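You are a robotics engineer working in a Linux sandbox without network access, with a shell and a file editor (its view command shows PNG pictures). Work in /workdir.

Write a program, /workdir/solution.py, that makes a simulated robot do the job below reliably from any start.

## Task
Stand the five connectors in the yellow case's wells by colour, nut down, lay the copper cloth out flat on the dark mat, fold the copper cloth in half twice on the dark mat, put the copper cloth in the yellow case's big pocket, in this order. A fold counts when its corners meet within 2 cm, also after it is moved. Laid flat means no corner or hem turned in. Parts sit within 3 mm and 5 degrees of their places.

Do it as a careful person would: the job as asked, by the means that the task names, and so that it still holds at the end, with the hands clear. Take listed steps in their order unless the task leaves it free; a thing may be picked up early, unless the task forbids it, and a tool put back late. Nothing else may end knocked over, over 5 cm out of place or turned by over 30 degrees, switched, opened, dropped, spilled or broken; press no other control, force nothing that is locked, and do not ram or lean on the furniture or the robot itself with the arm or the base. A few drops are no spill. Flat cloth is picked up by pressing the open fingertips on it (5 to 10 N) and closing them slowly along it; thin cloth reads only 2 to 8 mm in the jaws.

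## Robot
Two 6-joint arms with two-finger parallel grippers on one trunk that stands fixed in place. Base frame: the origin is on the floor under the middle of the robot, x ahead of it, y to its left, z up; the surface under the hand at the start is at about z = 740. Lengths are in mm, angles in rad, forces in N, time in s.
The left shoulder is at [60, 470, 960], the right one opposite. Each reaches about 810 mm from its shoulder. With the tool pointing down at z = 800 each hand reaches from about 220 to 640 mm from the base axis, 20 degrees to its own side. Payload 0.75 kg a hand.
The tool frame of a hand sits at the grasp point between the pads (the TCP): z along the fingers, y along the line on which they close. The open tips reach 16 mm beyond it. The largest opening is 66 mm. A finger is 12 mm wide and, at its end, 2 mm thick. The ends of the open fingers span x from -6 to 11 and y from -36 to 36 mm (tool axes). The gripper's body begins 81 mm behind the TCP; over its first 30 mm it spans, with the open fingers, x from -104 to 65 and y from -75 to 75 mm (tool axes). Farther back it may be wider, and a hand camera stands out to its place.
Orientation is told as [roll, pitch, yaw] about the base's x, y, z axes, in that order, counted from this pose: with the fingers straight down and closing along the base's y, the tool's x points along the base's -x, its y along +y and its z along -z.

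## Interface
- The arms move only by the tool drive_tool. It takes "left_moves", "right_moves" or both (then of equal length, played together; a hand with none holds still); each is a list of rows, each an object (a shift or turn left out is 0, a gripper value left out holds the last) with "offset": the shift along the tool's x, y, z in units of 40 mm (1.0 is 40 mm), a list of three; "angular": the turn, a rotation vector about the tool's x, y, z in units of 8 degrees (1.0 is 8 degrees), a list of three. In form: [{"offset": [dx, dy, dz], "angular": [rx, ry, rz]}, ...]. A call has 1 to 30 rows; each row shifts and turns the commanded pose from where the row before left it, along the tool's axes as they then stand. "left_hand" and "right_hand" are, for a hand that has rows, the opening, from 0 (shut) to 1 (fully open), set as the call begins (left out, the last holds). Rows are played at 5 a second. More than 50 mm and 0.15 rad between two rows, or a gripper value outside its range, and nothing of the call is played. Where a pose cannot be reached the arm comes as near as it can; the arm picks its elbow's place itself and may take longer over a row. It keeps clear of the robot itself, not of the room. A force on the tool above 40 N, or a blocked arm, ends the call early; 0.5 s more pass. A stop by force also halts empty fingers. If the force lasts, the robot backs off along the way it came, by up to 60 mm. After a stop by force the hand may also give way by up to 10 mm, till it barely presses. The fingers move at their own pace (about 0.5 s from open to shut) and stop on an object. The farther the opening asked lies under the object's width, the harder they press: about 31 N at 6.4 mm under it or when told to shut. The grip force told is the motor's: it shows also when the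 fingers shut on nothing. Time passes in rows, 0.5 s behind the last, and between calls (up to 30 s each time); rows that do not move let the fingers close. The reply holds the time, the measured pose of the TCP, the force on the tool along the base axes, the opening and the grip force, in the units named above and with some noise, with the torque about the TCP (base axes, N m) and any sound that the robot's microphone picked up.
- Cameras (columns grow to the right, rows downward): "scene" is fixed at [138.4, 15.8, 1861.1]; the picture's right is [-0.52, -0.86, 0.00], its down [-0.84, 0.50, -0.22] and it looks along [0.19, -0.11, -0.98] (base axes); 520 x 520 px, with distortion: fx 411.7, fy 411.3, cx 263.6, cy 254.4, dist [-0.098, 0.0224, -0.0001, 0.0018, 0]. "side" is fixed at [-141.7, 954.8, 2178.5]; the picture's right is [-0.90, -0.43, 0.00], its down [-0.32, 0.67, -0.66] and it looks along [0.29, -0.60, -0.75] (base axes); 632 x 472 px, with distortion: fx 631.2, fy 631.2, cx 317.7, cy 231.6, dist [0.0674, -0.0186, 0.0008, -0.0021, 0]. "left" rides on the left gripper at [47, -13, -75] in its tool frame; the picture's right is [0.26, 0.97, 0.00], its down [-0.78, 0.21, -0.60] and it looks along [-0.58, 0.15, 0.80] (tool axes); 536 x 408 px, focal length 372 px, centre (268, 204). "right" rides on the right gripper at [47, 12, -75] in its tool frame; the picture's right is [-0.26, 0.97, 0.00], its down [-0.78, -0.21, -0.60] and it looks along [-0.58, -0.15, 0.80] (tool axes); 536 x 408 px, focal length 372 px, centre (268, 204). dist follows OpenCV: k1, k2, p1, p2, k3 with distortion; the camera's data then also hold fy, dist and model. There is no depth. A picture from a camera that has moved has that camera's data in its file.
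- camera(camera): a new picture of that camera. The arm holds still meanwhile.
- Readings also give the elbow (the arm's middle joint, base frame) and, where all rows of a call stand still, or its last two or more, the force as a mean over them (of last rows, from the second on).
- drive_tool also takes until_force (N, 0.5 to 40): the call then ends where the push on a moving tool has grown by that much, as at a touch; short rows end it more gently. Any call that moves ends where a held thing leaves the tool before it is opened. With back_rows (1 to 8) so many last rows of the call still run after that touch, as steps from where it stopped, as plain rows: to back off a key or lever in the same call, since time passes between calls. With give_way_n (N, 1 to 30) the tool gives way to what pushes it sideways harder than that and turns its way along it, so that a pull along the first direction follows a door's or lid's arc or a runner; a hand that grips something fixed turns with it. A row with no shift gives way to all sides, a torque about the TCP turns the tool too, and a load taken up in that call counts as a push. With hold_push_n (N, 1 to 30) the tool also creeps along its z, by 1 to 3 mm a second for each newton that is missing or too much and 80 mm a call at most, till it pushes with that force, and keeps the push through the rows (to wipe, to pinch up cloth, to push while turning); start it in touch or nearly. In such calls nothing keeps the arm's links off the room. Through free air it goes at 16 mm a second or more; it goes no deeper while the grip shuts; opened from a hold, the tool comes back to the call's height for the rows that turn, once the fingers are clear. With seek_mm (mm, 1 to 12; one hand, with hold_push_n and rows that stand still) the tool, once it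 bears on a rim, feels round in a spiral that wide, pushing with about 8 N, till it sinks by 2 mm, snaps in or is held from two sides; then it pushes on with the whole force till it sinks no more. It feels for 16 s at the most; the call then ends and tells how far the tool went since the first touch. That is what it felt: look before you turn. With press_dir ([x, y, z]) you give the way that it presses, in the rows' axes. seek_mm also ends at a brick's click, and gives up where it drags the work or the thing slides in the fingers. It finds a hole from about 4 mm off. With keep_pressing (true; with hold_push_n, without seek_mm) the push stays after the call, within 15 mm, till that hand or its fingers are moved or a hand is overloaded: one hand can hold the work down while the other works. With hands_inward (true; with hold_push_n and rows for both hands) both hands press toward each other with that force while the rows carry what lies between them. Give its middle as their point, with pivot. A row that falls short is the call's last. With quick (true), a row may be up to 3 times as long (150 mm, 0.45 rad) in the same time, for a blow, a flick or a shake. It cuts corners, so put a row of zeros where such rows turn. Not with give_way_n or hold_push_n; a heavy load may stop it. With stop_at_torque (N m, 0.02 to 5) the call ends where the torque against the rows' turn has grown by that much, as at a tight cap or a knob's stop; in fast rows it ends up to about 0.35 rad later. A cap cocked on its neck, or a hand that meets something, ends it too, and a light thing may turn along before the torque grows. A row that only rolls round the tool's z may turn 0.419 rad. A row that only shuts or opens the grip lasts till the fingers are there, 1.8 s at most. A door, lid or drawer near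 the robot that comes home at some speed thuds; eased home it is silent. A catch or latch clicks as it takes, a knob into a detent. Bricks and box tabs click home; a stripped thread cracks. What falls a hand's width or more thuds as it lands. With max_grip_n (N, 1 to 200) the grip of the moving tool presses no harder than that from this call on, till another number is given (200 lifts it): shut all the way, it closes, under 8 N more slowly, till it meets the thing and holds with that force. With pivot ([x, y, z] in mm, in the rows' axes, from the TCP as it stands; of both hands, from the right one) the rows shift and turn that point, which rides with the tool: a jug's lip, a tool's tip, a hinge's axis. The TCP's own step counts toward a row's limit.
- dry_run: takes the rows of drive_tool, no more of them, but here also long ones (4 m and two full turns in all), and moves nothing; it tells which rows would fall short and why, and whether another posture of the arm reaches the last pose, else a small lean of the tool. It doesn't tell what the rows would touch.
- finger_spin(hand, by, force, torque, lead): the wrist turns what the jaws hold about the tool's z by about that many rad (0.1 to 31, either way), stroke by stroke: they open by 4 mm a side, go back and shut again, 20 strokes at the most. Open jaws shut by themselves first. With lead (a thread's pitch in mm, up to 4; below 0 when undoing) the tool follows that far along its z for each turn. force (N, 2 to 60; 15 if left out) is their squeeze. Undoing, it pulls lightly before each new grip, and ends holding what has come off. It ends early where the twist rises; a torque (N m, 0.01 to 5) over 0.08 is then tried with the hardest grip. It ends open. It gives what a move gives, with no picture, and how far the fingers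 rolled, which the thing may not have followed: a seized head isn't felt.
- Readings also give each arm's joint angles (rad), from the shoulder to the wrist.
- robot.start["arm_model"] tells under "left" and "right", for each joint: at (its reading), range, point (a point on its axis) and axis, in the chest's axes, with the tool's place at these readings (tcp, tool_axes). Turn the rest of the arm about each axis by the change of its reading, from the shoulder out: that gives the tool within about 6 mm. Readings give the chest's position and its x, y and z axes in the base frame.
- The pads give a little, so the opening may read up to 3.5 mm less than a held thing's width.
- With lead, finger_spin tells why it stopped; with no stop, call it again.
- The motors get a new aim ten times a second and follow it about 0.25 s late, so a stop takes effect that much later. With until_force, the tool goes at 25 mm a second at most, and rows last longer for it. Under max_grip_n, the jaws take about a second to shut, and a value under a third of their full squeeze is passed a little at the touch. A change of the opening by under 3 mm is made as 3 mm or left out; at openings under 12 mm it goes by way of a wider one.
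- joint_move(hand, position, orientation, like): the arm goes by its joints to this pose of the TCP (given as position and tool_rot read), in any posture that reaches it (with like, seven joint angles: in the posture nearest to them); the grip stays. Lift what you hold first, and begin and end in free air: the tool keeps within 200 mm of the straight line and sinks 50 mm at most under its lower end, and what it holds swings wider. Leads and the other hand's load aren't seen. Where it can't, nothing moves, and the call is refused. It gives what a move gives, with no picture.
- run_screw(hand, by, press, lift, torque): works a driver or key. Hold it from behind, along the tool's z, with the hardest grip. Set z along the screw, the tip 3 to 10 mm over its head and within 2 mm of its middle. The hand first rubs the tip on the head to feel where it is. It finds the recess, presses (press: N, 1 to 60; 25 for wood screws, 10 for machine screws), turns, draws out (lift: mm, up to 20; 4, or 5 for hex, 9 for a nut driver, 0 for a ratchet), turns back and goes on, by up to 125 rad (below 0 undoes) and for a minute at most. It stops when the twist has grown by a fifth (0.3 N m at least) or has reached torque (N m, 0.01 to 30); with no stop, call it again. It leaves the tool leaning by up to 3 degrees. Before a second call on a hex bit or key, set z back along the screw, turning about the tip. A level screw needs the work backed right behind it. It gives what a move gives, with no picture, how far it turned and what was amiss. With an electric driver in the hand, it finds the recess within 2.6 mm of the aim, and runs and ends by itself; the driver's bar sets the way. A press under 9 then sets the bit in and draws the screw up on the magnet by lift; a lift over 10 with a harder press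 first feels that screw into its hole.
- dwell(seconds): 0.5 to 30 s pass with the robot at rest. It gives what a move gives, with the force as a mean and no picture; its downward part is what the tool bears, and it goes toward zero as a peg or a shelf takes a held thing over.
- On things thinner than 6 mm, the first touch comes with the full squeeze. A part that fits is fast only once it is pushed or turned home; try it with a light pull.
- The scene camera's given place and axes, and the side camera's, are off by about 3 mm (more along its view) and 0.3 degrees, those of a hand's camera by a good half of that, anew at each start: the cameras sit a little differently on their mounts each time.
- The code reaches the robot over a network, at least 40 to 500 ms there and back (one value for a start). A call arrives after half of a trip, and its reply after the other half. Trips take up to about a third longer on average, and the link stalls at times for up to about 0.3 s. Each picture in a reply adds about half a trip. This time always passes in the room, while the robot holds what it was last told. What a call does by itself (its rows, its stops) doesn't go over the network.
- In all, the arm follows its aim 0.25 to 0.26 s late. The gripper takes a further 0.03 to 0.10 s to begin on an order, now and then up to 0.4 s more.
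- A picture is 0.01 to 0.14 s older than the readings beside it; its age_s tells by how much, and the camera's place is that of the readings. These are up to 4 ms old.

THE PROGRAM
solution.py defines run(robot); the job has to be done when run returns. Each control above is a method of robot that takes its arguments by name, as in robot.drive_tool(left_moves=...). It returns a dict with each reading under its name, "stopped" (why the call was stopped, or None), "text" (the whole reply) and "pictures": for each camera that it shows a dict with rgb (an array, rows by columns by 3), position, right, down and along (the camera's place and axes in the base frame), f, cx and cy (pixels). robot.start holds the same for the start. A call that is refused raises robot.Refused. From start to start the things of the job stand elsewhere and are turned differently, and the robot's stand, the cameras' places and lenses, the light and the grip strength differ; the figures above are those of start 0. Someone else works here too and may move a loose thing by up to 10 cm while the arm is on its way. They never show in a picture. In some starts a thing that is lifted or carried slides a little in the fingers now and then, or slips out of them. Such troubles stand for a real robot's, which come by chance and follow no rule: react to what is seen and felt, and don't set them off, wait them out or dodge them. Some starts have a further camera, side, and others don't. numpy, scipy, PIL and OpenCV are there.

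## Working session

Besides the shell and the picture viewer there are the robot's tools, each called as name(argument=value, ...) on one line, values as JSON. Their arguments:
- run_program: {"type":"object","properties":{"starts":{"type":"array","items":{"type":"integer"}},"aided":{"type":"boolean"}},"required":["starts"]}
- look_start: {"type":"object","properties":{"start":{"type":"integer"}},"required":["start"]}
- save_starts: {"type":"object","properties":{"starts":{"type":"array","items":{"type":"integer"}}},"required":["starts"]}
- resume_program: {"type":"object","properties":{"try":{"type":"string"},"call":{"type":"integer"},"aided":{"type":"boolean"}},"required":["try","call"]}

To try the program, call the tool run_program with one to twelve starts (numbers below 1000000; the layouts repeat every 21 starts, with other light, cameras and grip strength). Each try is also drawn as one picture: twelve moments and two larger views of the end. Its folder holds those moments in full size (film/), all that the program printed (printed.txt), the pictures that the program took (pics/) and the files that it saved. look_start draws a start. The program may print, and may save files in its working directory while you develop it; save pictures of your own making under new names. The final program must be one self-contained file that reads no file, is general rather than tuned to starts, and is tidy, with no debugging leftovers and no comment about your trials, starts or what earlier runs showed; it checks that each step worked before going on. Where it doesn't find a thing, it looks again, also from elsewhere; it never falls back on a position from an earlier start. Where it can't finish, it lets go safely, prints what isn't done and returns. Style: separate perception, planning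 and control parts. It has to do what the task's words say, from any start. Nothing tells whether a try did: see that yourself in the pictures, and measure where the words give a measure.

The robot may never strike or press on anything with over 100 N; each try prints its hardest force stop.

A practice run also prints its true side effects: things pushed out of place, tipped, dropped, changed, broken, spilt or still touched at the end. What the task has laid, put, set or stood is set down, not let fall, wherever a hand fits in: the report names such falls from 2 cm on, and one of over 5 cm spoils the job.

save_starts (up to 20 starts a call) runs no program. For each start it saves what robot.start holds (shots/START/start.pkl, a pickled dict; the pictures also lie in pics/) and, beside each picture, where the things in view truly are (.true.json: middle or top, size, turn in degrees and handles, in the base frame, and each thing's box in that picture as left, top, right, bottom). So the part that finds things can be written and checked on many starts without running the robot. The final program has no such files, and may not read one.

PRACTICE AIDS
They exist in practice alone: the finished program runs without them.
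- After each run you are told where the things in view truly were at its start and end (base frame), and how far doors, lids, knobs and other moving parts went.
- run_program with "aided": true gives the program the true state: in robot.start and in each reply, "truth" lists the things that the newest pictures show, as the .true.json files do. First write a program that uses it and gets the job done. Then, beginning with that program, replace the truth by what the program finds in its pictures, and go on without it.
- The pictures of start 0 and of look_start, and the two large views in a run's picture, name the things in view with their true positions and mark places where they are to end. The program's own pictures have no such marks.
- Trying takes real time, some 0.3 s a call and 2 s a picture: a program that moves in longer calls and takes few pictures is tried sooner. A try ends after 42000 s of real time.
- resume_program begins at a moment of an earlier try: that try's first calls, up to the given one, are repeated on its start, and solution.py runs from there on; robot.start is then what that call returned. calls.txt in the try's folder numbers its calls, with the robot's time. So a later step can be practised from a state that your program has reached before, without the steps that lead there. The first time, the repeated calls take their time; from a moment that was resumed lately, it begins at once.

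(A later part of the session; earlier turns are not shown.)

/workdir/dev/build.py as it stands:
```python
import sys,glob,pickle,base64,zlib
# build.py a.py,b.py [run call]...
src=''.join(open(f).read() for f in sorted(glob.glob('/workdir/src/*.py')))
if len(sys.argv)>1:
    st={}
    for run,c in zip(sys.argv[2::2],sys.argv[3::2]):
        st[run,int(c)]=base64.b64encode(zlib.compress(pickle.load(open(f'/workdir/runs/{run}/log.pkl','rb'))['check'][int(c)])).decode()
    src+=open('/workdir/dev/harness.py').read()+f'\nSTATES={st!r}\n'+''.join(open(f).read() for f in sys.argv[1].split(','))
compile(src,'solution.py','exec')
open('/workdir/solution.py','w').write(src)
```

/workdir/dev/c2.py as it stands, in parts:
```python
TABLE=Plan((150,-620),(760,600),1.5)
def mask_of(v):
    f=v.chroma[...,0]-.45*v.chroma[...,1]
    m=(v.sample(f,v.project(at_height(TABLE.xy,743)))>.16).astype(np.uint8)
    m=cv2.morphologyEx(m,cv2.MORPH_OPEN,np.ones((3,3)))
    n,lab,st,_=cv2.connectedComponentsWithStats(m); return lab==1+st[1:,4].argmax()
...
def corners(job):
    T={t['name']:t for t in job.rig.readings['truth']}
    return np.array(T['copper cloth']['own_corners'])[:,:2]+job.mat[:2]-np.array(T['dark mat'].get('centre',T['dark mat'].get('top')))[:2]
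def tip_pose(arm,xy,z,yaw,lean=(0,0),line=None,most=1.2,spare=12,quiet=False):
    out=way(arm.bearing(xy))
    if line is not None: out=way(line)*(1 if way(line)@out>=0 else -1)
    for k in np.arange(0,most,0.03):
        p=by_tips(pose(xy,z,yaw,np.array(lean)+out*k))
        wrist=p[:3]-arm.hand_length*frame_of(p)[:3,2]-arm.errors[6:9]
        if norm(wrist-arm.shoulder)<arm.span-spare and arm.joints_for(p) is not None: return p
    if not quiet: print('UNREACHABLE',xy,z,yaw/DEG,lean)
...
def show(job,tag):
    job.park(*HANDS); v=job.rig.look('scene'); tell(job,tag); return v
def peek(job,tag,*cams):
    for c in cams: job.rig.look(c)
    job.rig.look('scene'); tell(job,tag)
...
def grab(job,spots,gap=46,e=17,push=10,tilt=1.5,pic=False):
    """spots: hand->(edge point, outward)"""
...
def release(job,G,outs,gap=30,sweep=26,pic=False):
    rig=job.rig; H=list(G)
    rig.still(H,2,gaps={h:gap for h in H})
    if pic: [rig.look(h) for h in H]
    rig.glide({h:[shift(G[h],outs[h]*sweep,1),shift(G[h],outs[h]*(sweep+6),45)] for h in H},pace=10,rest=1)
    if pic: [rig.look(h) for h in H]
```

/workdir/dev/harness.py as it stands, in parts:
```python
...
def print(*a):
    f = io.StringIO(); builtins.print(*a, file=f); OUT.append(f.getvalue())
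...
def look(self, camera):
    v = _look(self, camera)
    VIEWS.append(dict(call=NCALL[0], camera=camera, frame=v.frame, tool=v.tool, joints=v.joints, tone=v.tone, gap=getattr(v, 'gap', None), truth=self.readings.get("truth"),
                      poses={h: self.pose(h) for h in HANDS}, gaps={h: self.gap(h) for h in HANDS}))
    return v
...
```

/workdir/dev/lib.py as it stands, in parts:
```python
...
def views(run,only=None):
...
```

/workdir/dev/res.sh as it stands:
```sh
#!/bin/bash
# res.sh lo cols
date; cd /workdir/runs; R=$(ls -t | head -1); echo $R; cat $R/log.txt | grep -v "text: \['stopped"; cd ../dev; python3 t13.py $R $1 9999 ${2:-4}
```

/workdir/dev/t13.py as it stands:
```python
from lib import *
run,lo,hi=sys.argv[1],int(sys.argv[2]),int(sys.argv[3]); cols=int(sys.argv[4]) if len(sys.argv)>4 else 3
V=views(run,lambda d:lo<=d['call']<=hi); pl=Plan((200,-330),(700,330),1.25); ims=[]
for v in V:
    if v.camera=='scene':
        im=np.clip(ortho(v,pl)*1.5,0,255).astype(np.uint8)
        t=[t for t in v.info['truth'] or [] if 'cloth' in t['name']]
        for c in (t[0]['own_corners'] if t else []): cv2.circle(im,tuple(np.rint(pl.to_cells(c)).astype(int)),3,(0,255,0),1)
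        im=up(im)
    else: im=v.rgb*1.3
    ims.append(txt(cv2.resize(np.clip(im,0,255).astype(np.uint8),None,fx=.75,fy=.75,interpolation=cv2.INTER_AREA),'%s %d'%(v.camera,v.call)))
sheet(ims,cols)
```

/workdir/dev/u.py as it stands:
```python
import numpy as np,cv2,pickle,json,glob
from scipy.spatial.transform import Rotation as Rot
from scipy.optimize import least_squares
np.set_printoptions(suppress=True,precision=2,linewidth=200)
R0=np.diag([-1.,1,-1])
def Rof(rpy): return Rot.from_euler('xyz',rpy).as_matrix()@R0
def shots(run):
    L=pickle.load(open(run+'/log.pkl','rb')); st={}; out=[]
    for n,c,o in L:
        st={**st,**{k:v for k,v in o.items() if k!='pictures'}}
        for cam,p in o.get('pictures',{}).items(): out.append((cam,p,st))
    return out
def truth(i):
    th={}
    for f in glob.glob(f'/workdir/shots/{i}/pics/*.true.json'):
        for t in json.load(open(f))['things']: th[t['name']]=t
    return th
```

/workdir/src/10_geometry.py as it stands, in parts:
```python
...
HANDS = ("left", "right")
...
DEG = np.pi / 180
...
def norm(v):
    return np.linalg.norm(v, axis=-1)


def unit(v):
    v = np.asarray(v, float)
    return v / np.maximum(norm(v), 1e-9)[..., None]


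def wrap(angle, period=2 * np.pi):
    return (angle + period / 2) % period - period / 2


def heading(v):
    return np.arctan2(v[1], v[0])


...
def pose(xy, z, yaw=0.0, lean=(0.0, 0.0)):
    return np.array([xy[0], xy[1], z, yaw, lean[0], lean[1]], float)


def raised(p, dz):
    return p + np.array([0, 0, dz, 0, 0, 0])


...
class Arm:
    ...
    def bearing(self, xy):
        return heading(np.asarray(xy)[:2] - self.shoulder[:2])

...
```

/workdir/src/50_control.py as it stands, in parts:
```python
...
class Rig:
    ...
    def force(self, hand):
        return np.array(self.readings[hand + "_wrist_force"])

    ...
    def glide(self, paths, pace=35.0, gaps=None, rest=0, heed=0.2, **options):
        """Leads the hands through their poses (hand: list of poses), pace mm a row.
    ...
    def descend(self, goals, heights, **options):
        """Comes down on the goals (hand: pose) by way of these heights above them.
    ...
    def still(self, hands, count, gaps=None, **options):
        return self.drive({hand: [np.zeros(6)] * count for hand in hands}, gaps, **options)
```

resume_program(try="008_start1", call=103, aided=true)

```text
start 1: the program ran to its end; ended at 246 s after 24 calls; force stops 0; side effects: none; picture: runs/020_start1/film.png
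truly, at the start (base frame, mm): red attenuator middle [255.0, -479.0, 768.0], turned -88.0 degrees; orange attenuator middle [253.0, -360.0, 768.0], turned -36.0 degrees; blue attenuator middle [227.0, -282.0, 768.0], turned -95.0 degrees; white finned load middle [350.0, -569.0, 769.0], turned 108.0 degrees; green stub aerial middle [292.0, -560.0, 780.0], turned -145.0 degrees; copper cloth middle [443.0, 336.0, 757.0], its own corners [[533.0, 379.0, 741.0], [437.0, 352.0, 741.0], [334.0, 273.0, 741.0], [510.0, 322.0, 741.0]], 21% lying open; dark mat top [430.0, -30.0, 742.0], turned -90.0 degrees; yellow case's big pocket top [465.0, -375.0, 744.0], turned -90.0 degrees; yellow case middle [435.0, -375.0, 757.0], turned -90.0 degrees
truly, at the end (base frame, mm): red attenuator middle [255.0, -479.0, 768.0], turned -88.0 degrees; orange attenuator middle [253.0, -360.0, 768.0], turned -36.0 degrees; blue attenuator middle [227.0, -282.0, 768.0], turned -95.0 degrees; white finned load middle [350.0, -569.0, 769.0], turned 108.0 degrees; green stub aerial middle [292.0, -560.0, 780.0], turned -145.0 degrees; copper cloth middle [389.0, -42.0, 745.0], its own corners [[236.0, 106.0, 753.0], [238.0, -208.0, 746.0], [459.0, -177.0, 744.0], [502.0, 125.0, 743.0]], 86% lying open; dark mat top [430.0, -30.0, 742.0], turned -90.0 degrees; yellow case's big pocket top [465.0, -375.0, 744.0], turned -90.0 degrees
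```

```bash
/workdir/dev/res.sh 106
```

```text
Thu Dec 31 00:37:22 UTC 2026
020_start1
resumed ('008_start1', 103) 206.7 206.9
[105] start t=208 gaps 66.0 66.0 ([[538, 150, 743], [549, -171, 749], [278, -192, 744], [281, 118, 755]], 0.85, 766.0)
[110] grab [('yaw -45 lean 2 e 14.2 dz 2.4', 2.2, 33.1), ('yaw 45 lean 2 e 15.1 dz 0.6', 1.8, 32.7)]
[114] hung t=226 gaps 2.0 1.8 ([[549, 128, 1073], [548, -156, 1095], [458, -165, 819], [528, 138, 783]], 0.18, 1095.0)
[119] down t=234 gaps 2.0 1.8 ([[297, 132, 754], [291, -163, 769], [465, -172, 747], [505, 138, 743]], 0.75, 770.0)
unreachable row left [263.12 158.89 762.77  -1.92   0.16  -0.36]
[127] end t=246 gaps 30.0 29.8 ([[236, 106, 753], [238, -208, 746], [459, -177, 744], [502, 125, 743]], 0.86, 766.0)
```

View /workdir/pics/a.png

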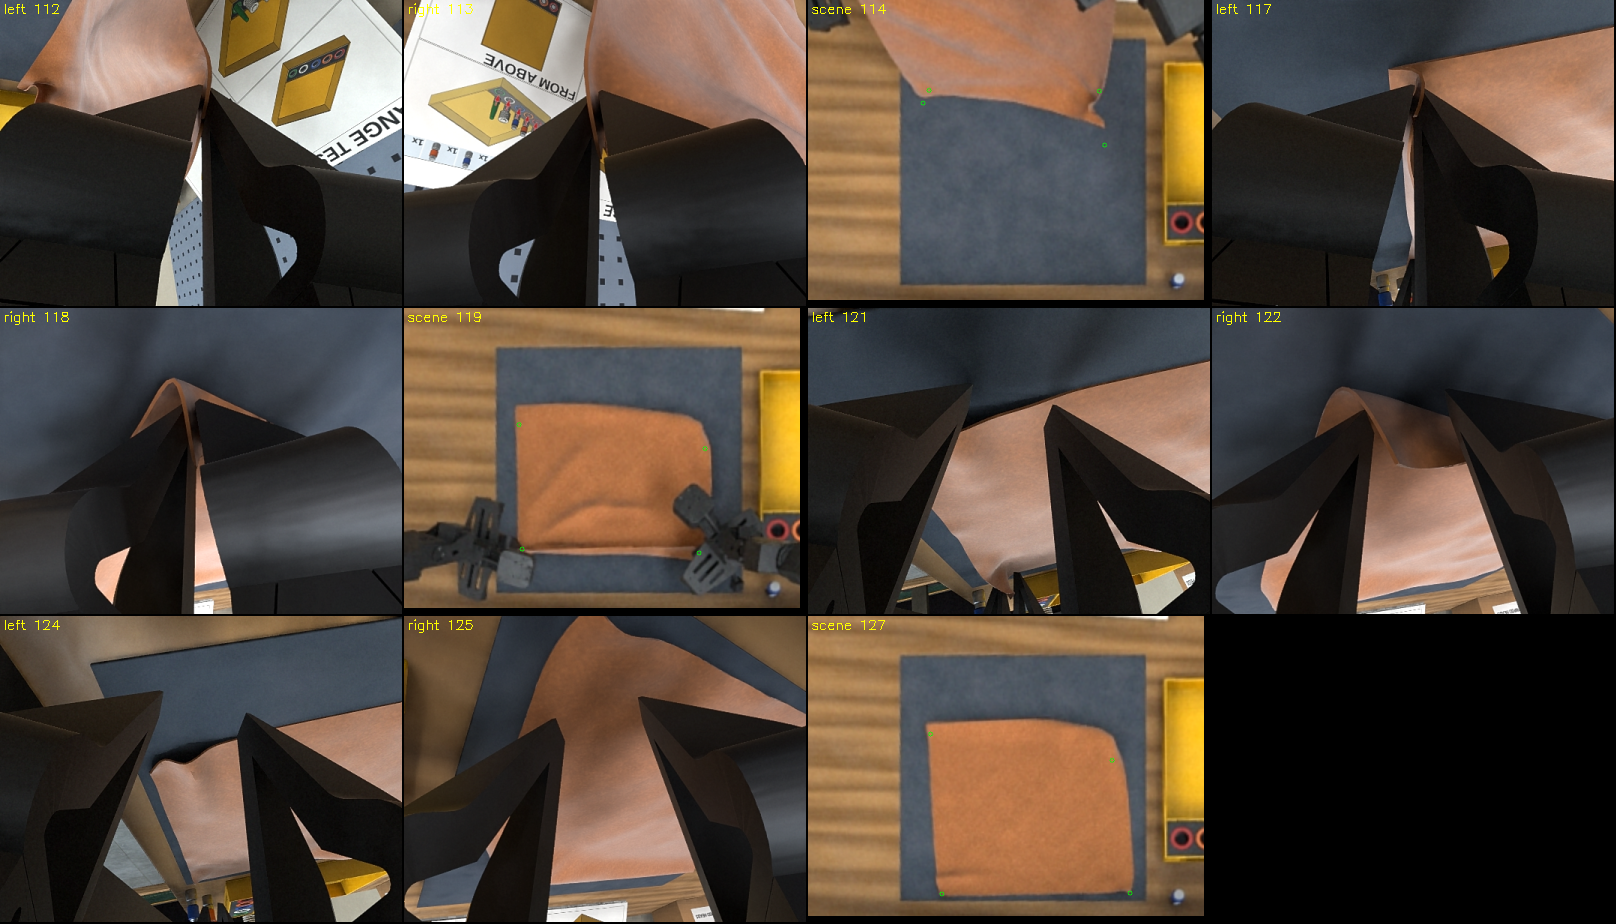

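```bash
cd /workdir/dev; cat > e8.py <<'E'
def experiment(job):
    rig=job.rig; show(job,'start'); C=corners(job); m=job.mat[:2]
    G=grab(job,{'left':(C[0],unit([1,1])),'right':(C[1],unit([1,-1]))})
    yc=m[1]+10; w=320-20; near=272+14
    def st(x,z,s,lean=0): return {h:tip_pose(rig.arms[h],(x,yc+k*w/2),742+z,G[h][3]-k*s*turnby*DEG,np.array([.4,-k*.9])*lean) for h,k,turnby in(('left',1,50),('right',-1,50))}
    def go(S,**o): rig.glide({h:[s[h] for s in S] for h in HANDS},**o)
    go([{h:raised(G[h],50) for h in HANDS},st(near+200,200,.3),st(near+310,345,.5)],pace=25,rest=4); peek(job,'hung')
    go([st(near+290,265,.5),st(near+100,255,.5)],pace=22); peek(job,'wiped')
    go([st(near+90,345,.5),st(near+325,345,.5)],pace=25,rest=4); peek(job,'hung')
    go([st(near+290,285,.6),st(near+45,50,1,.3),st(near+4,14,1,.4)],pace=20); E=st(near,5,1,.4); rig.descend(E,[0]); peek(job,'down')
    release(job,E,{'left':unit([-1,1]),'right':unit([-1,-1])},sweep=22)
    show(job,'end')
E
python3 build.py c2.py,e8.py 008_start1 103
```

```text
(no output)
```

resume_program(try="008_start1", call=103, aided=true)

```text
start 1: the program ran to its end; ended at 251 s after 20 calls; force stops 0; side effects: none; picture: runs/021_start1/film.png
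truly, at the start (base frame, mm): red attenuator middle [255.0, -479.0, 768.0], turned -88.0 degrees; orange attenuator middle [253.0, -360.0, 768.0], turned -36.0 degrees; blue attenuator middle [227.0, -282.0, 768.0], turned -95.0 degrees; white finned load middle [350.0, -569.0, 769.0], turned 108.0 degrees; green stub aerial middle [292.0, -560.0, 780.0], turned -145.0 degrees; copper cloth middle [443.0, 336.0, 757.0], its own corners [[533.0, 379.0, 741.0], [437.0, 352.0, 741.0], [334.0, 273.0, 741.0], [510.0, 322.0, 741.0]], 21% lying open; dark mat top [430.0, -30.0, 742.0], turned -90.0 degrees; yellow case's big pocket top [465.0, -375.0, 744.0], turned -90.0 degrees; yellow case middle [435.0, -375.0, 757.0], turned -90.0 degrees
truly, at the end (base frame, mm): red attenuator middle [255.0, -479.0, 768.0], turned -88.0 degrees; orange attenuator middle [253.0, -360.0, 768.0], turned -36.0 degrees; blue attenuator middle [227.0, -282.0, 768.0], turned -95.0 degrees; white finned load middle [350.0, -569.0, 769.0], turned 108.0 degrees; green stub aerial middle [292.0, -560.0, 780.0], turned -145.0 degrees; copper cloth middle [423.0, -24.0, 745.0], its own corners [[271.0, 132.0, 753.0], [263.0, -182.0, 749.0], [534.0, -184.0, 743.0], [552.0, 136.0, 743.0]], 92% lying open; dark mat top [430.0, -30.0, 742.0], turned -90.0 degrees; yellow case's big pocket top [465.0, -375.0, 744.0], turned -90.0 degrees
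```

```bash
/workdir/dev/res.sh 106 3
```

```text
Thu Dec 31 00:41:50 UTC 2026
021_start1
resumed ('008_start1', 103) 206.7 206.9
[105] start t=208 gaps 66.0 66.0 ([[538, 150, 743], [549, -171, 749], [278, -192, 744], [281, 118, 755]], 0.85, 766.0)
[110] grab [('yaw -45 lean 2 e 14.5 dz 2.4', 2.2, 33.1), ('yaw 45 lean 2 e 15.0 dz 0.5', 1.8, 32.7)]
[112] hung t=226 gaps 2.0 1.8 ([[590, 123, 1054], [587, -160, 1079], [527, -179, 796], [587, 128, 762]], 0.12, 1079.0)
[114] wiped t=229 gaps 2.0 1.8 ([[390, 125, 1000], [395, -160, 1020], [441, -191, 751], [467, 126, 746]], 0.26, 1020.0)
[116] hung t=234 gaps 2.0 1.8 ([[604, 126, 1096], [597, -163, 1115], [576, -184, 824], [590, 135, 800]], 0.1, 1115.0)
[119] down t=242 gaps 2.0 1.8 ([[297, 129, 752], [288, -171, 769], [534, -184, 743], [552, 136, 743]], 0.84, 773.0)
  [121] text: ["right hand out of reach, approached as far as the arm can: row 3 (row 3: the arm would meet the robot's body; short by 4.0 mm and 0.0 rad)"]
[123] end t=251 gaps 30.0 29.8 ([[271, 132, 753], [263, -182, 749], [534, -184, 743], [552, 136, 743]], 0.92, 773.0)
```

View /workdir/pics/a.png

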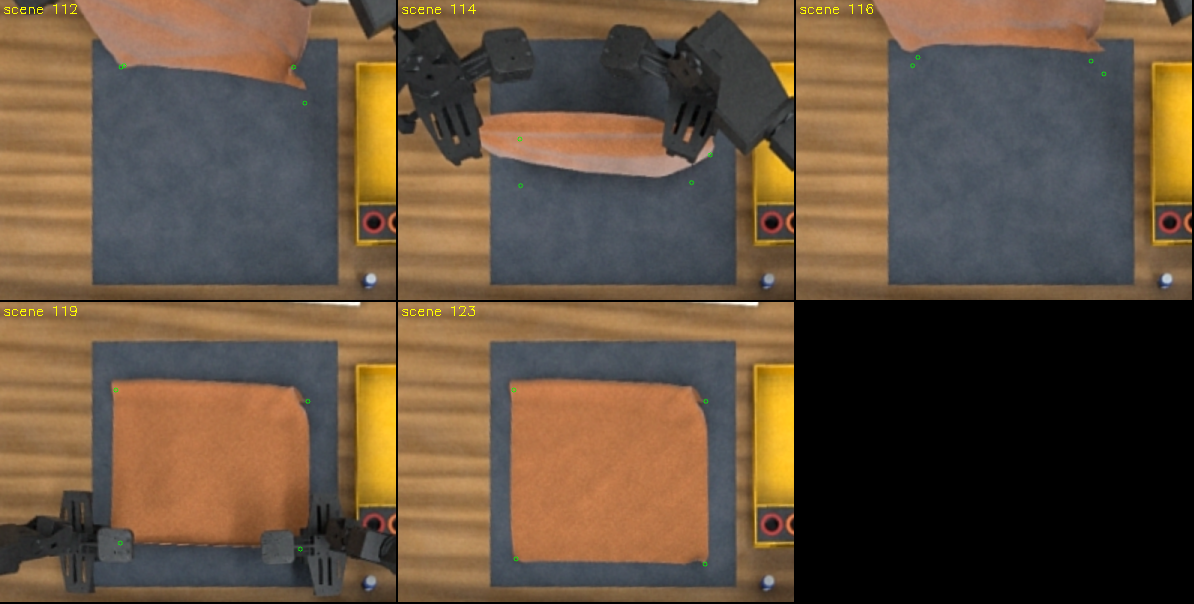

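```bash
cd /workdir/dev; python3 - <<'E'
from lib import *
for v in views('021_start1',lambda d:d['call']>105): print(v.call,v.info['poses'])
E
cat >> c2.py <<'E'
def stroke(job,lines,push=3,lean=.35,gap=0,pace=12):
    """lines: hand->(from,to)"""
    rig=job.rig; H=list(lines); A={};B={}
    for h,(a,b) in lines.items():
        arm=rig.arms[h]; d=unit(np.subtract(b,a)); br=arm.bearing(a); yaw=br+wrap(heading(d)+np.pi/2-br,np.pi)
        A[h]=tip_pose(arm,a,744,yaw,d*lean); B[h]=tip_pose(arm,b,744,yaw,d*lean)
    rig.glide({h:[(rig.pose(h)+raised(A[h],200))/2 if norm(rig.pose(h)[:2]-A[h][:2])>150 else raised(A[h],55),raised(A[h],50)] for h in H},gaps={h:gap for h in H},pace=45)
    rig.descend(A,[22,8]); rig.still(H,4,hold_push_n=push)
    dz={h:rig.pose(h)[2]-A[h][2] for h in H}
    rig.glide({h:[raised(B[h],dz[h])] for h in H},pace=pace,hold_push_n=push,rest=1)
    print('[%d] stroke'%NCALL[0],[(h,'%.1f'%dz[h],(rig.pose(h)-B[h])[:3],rig.force(h)) for h in H])
    rig.glide({h:[raised(B[h],55)] for h in H},pace=25,rest=1)
    for h in H: rig.look(h)
E
cat > e8.py <<'E'
def experiment(job):
    rig=job.rig
    stroke(job,{'left':((335,95),(232,110)),'right':((335,-120),(250,-205))}); show(job,'1')
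    stroke(job,{'left':((335,20),(232,20))},push=5,lean=.2); stroke(job,{'right':((335,-80),(232,-80))},push=2,lean=.2); show(job,'2')
E
python3 build.py c2.py,e8.py 008_start1 103
```

```text
112 {'left': array([ 581.09,  125.53, 1070.72,   -1.24,    0.5 ,   -0.33]), 'right': array([ 582.63, -161.71, 1074.39,    1.23,    0.46,    0.27])}
114 {'left': array([ 388.71,  122.63, 1017.86,   -1.23,    0.03,   -0.03]), 'right': array([ 390.19, -162.67, 1016.73,    1.23,    0.03,    0.03])}
116 {'left': array([ 593.26,  129.15, 1111.7 ,   -1.24,    0.59,   -0.39]), 'right': array([ 593.65, -163.55, 1109.95,    1.25,    0.53,    0.31])}
119 {'left': array([292.2 , 132.65, 769.23,  -1.65,   0.19,  -0.38]), 'right': array([ 287.63, -174.57,  764.57,    1.65,    0.17,    0.37])}
123 {'left': array([ 171.57,  690.  , 1021.71,    0.57,   -0.03,    0.  ]), 'right': array([ 172.18, -688.62, 1019.67,   -0.58,   -0.02,    0.  ])}
```

resume_program(try="008_start1", call=103, aided=true)

```text
start 1: the program ran to its end; ended at 261 s after 26 calls; force stops 0; side effects: none; picture: runs/022_start1/film.png
truly, at the start (base frame, mm): red attenuator middle [255.0, -479.0, 768.0], turned -88.0 degrees; orange attenuator middle [253.0, -360.0, 768.0], turned -36.0 degrees; blue attenuator middle [227.0, -282.0, 768.0], turned -95.0 degrees; white finned load middle [350.0, -569.0, 769.0], turned 108.0 degrees; green stub aerial middle [292.0, -560.0, 780.0], turned -145.0 degrees; copper cloth middle [443.0, 336.0, 757.0], its own corners [[533.0, 379.0, 741.0], [437.0, 352.0, 741.0], [334.0, 273.0, 741.0], [510.0, 322.0, 741.0]], 21% lying open; dark mat top [430.0, -30.0, 742.0], turned -90.0 degrees; yellow case's big pocket top [465.0, -375.0, 744.0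], turned -90.0 degrees; yellow case middle [435.0, -375.0, 757.0], turned -90.0 degrees
truly, at the end (base frame, mm): red attenuator middle [255.0, -479.0, 768.0], turned -88.0 degrees; orange attenuator middle [253.0, -360.0, 768.0], turned -36.0 degrees; blue attenuator middle [227.0, -282.0, 768.0], turned -95.0 degrees; white finned load middle [350.0, -569.0, 769.0], turned 108.0 degrees; green stub aerial middle [292.0, -560.0, 780.0], turned -145.0 degrees; copper cloth middle [282.0, -2.0, 751.0], its own corners [[404.0, 135.0, 743.0], [435.0, -72.0, 748.0], [233.0, -191.0, 757.0], [200.0, 102.0, 754.0]], 56% lying open; dark mat top [430.0, -30.0, 742.0], turned -90.0 degrees; yellow case's big pocket top [465.0, -375.0, 744.0], turned -90.0 degrees
```

```bash
/workdir/dev/res.sh 104 3
```

```text
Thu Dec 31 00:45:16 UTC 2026
022_start1
resumed ('008_start1', 103) 206.7 206.9
[108] stroke [('left', '1.7', array([7.3 , 1.46, 1.58]), array([ 5.2, -1.5,  2.3])), ('right', '1.2', array([ 0.63, -0.04, -2.97]), array([2.8, 3.2, 1.9]))]
[113] 1 t=229 gaps 0.0 0.0 ([[450, 180, 742], [513, -134, 749], [245, -194, 759], [226, 105, 757]], 0.79, 769.0)
[118] stroke [('left', '1.1', array([15.23,  5.52,  0.62]), array([ 5.5, -3.3,  4.4]))]
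  [125] text: ["right hand out of reach, approached as far as the arm can: row 6 (row 6: the arm would meet the robot's body; short by 7.0 mm and 0.0 rad)"]
[125] stroke [('right', '4.9', array([60.88, -7.54, -1.75]), array([8.8, 2.7, 1.1]))]
  [126] text: ['right hand out of reach, approached as far as the arm can: row 1 (row 1: the arm would meet the other arm; short by 20.0 mm and 0.017 rad)']
[129] 2 t=261 gaps 0.0 0.0 ([[404, 135, 743], [435, -72, 748], [233, -191, 757], [200, 102, 754]], 0.56, 778.0)
```

View /workdir/pics/a.png

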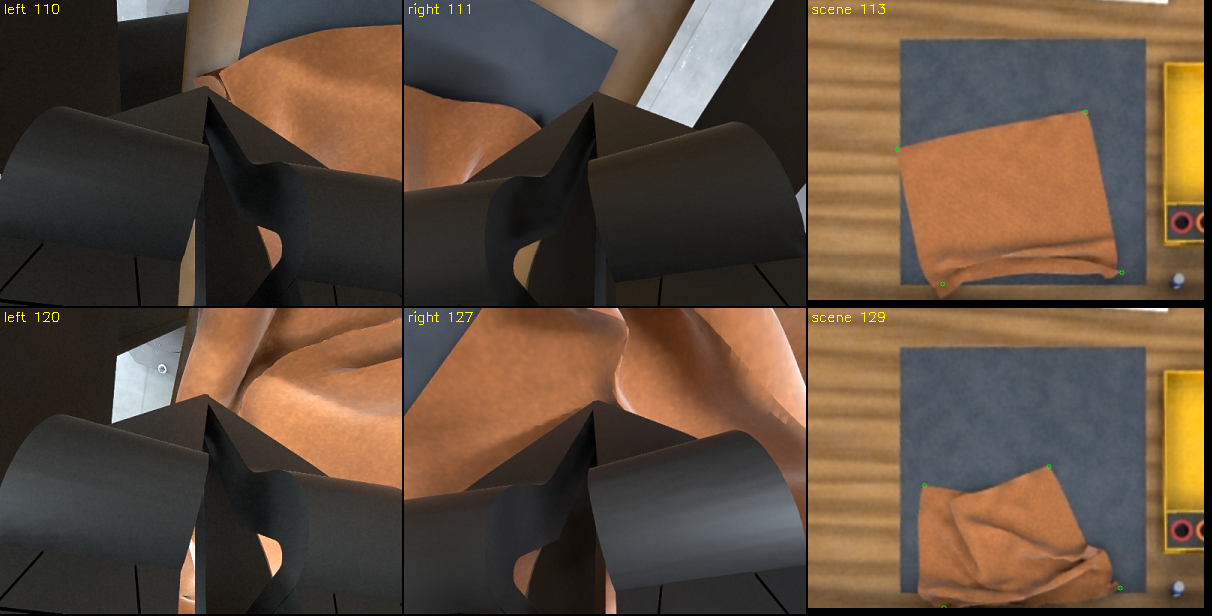

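```bash
cd /workdir/dev; cat >> c2.py <<'E'
def go(job,S,**o):
    return job.rig.glide({h:[s[h] for s in S] for h in S[0]},**o)
def extreme(M,d):
    p=TABLE.xy[M]; s=p@d; return p[s>s.max()-2].mean(0)+d
def fold(job,G,A,B,turns,leans,peak,zend):
    rig=job.rig
    def st(s,z): return {h:tip_pose(rig.arms[h],A[h]+(B[h]-A[h])*s,742+z,G[h][3]+turns[h]*min(1,s*1.2),np.array(leans[h])*s) for h in G}
    go(job,[{h:raised(G[h],18) for h in G},st(.2,peak*.65),st(.5,peak)],pace=20); peek(job,'peak')
    go(job,[st(.75,peak*.68),st(.94,zend+24),st(.99,zend+10)],pace=16); E=st(1,zend); rig.descend(E,[0]); peek(job,'down',*G)
    return E
E
cat > e8.py <<'E'
def experiment(job):
    rig=job.rig; M=mask_of(show(job,'start')); C=corners(job)
    n={'left':unit([1,1]),'right':unit([1,-1])}; o={'left':unit([-1,1]),'right':unit([-1,-1])}
    P={h:extreme(M,n[h]) for h in HANDS}; Q={h:extreme(M,o[h]) for h in HANDS}; print(P,Q)
    G=grab(job,{h:(P[h],n[h]) for h in HANDS})
    E=fold(job,G,{h:P[h]-17*n[h] for h in HANDS},{h:Q[h]-24*o[h] for h in HANDS},{'left':-50*DEG,'right':50*DEG},{'left':(.1,-.3),'right':(.1,.3)},125,8)
    release(job,E,o,sweep=22,pic=True)
    M=mask_of(show(job,'fold1')); p=TABLE.xy[M]; x=(p[:,0].min()+p[:,0].max())/2; p=p[np.abs(p[:,0]-x)<5]
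    a=np.array([x,p[:,1].min()]); b=np.array([x,p[:,1].max()]); d=np.array([0,1.]); print(a,b)
    G=grab(job,{'right':(a,-d)},gap=52,e=19,tilt=3,pic=True)
    E=fold(job,G,{'right':a+19*d},{'right':b-26*d},{'right':0},{'right':(0,0)},125,18)
    release(job,E,{'right':d},sweep=24,pic=True)
    show(job,'fold2')
E
python3 build.py c2.py,e8.py 021_start1 123
```

```text
(no output)
```

resume_program(try="021_start1", call=123, aided=true)

```text
start 1: the program ran to its end; ended at 315 s after 41 calls; force stops 0; side effects: none; picture: runs/023_start1/film.png
truly, at the start (base frame, mm): red attenuator middle [255.0, -479.0, 768.0], turned -88.0 degrees; orange attenuator middle [253.0, -360.0, 768.0], turned -36.0 degrees; blue attenuator middle [227.0, -282.0, 768.0], turned -95.0 degrees; white finned load middle [350.0, -569.0, 769.0], turned 108.0 degrees; green stub aerial middle [292.0, -560.0, 780.0], turned -145.0 degrees; copper cloth middle [443.0, 336.0, 757.0], its own corners [[533.0, 379.0, 741.0], [437.0, 352.0, 741.0], [334.0, 273.0, 741.0], [510.0, 322.0, 741.0]], 21% lying open; dark mat top [430.0, -30.0, 742.0], turned -90.0 degrees; yellow case's big pocket top [465.0, -375.0, 744.0], turned -90.0 degrees; yellow case middle [435.0, -375.0, 757.0], turned -90.0 degrees
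truly, at the end (base frame, mm): red attenuator middle [255.0, -479.0, 768.0], turned -88.0 degrees; orange attenuator middle [253.0, -360.0, 768.0], turned -36.0 degrees; blue attenuator middle [227.0, -282.0, 768.0], turned -95.0 degrees; white finned load middle [350.0, -569.0, 769.0], turned 108.0 degrees; green stub aerial middle [292.0, -560.0, 780.0], turned -145.0 degrees; copper cloth middle [324.0, 42.0, 751.0], its own corners [[289.0, 140.0, 750.0], [247.0, 27.0, 743.0], [268.0, 135.0, 745.0], [294.0, 106.0, 746.0]], 26% lying open; dark mat top [430.0, -30.0, 742.0], turned -90.0 degrees; yellow case's big pocket top [465.0, -375.0, 744.0], turned -90.0 degrees
```

```bash
/workdir/dev/res.sh 126 4
```

```text
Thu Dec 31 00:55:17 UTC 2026
023_start1
resumed ('021_start1', 123) 250.6 250.8
[125] start t=252 gaps 30.0 29.8 ([[271, 132, 753], [263, -182, 749], [534, -184, 743], [552, 136, 743]], 0.92, 773.0)
{'left': array([566.51, 141.51]), 'right': array([ 553.16, -166.21])} {'left': array([270.58, 133.92]), 'right': array([ 268.73, -184.21])}
[130] grab [('yaw -45 lean 5 e 14.5 dz 3.1', 2.8, 32.1), ('yaw 45 lean 2 e 15.0 dz 0.2', 5.0, 23.7)]
[132] peak t=268 gaps 2.8 4.4 ([[286, 137, 752], [269, -173, 749], [410, -190, 854], [417, 125, 858]], 0.48, 871.0)
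[137] down t=273 gaps 2.8 4.4 ([[287, 138, 752], [268, -173, 749], [300, -195, 754], [292, 122, 757]], 0.38, 776.0)
[145] fold1 t=289 gaps 29.8 30.4 ([[285, 140, 750], [267, -174, 744], [284, -202, 770], [292, 104, 749]], 0.4, 776.0)
[ 335.25 -188.  ] [335.25 137.5 ]
[151] grab [('yaw 0 lean 3 e 21.5 dz 0.8', 2.2, 28.3)]
[154] peak t=305 gaps 29.8 2.0 ([[289, 140, 750], [243, -93, 789], [299, -84, 874], [293, 104, 749]], 0.29, 881.0)
[158] down t=310 gaps 29.8 2.0 ([[289, 140, 750], [247, 27, 743], [271, 133, 760], [294, 106, 748]], 0.24, 782.0)
unreachable row right [333.61 123.42 773.38   0.     0.12   0.24]
unreachable row right [333.42 131.64 776.42   0.     0.12   0.24]
unreachable row right [333.42 132.84 785.22   0.     0.12   0.24]
unreachable row right [333.42 134.04 794.02   0.     0.12   0.24]
unreachable row right [333.42 135.24 802.82   0.     0.12   0.24]
unreachable row right [333.42 136.44 811.62   0.     0.12   0.24]
unreachable row right [333.42 137.64 820.42   0.     0.12   0.24]
  [161] text: ['right hand out of reach, approached as far as the arm can: row 2 (row 2: joint 2 at its end (1 is at the shoulder); short by 4.0 mm and 0.0 rad)']
unreachable row right [331.91 118.92 849.71   0.01   0.11   0.24]
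unreachable row right [331.91 118.92 889.85   0.01   0.11   0.24]
unreachable row right [331.91 118.92 930.     0.01   0.11   0.24]
  [163] text: ['right hand out of reach, approached as far as the arm can: row 3 (row 3: joint 2 at its end (1 is at the shoulder); short by 32.0 mm and 0.0 rad)']
[164] fold2 t=315 gaps 29.8 30.0 ([[289, 140, 750], [247, 27, 743], [268, 135, 745], [294, 106, 746]], 0.26, 778.0)
```

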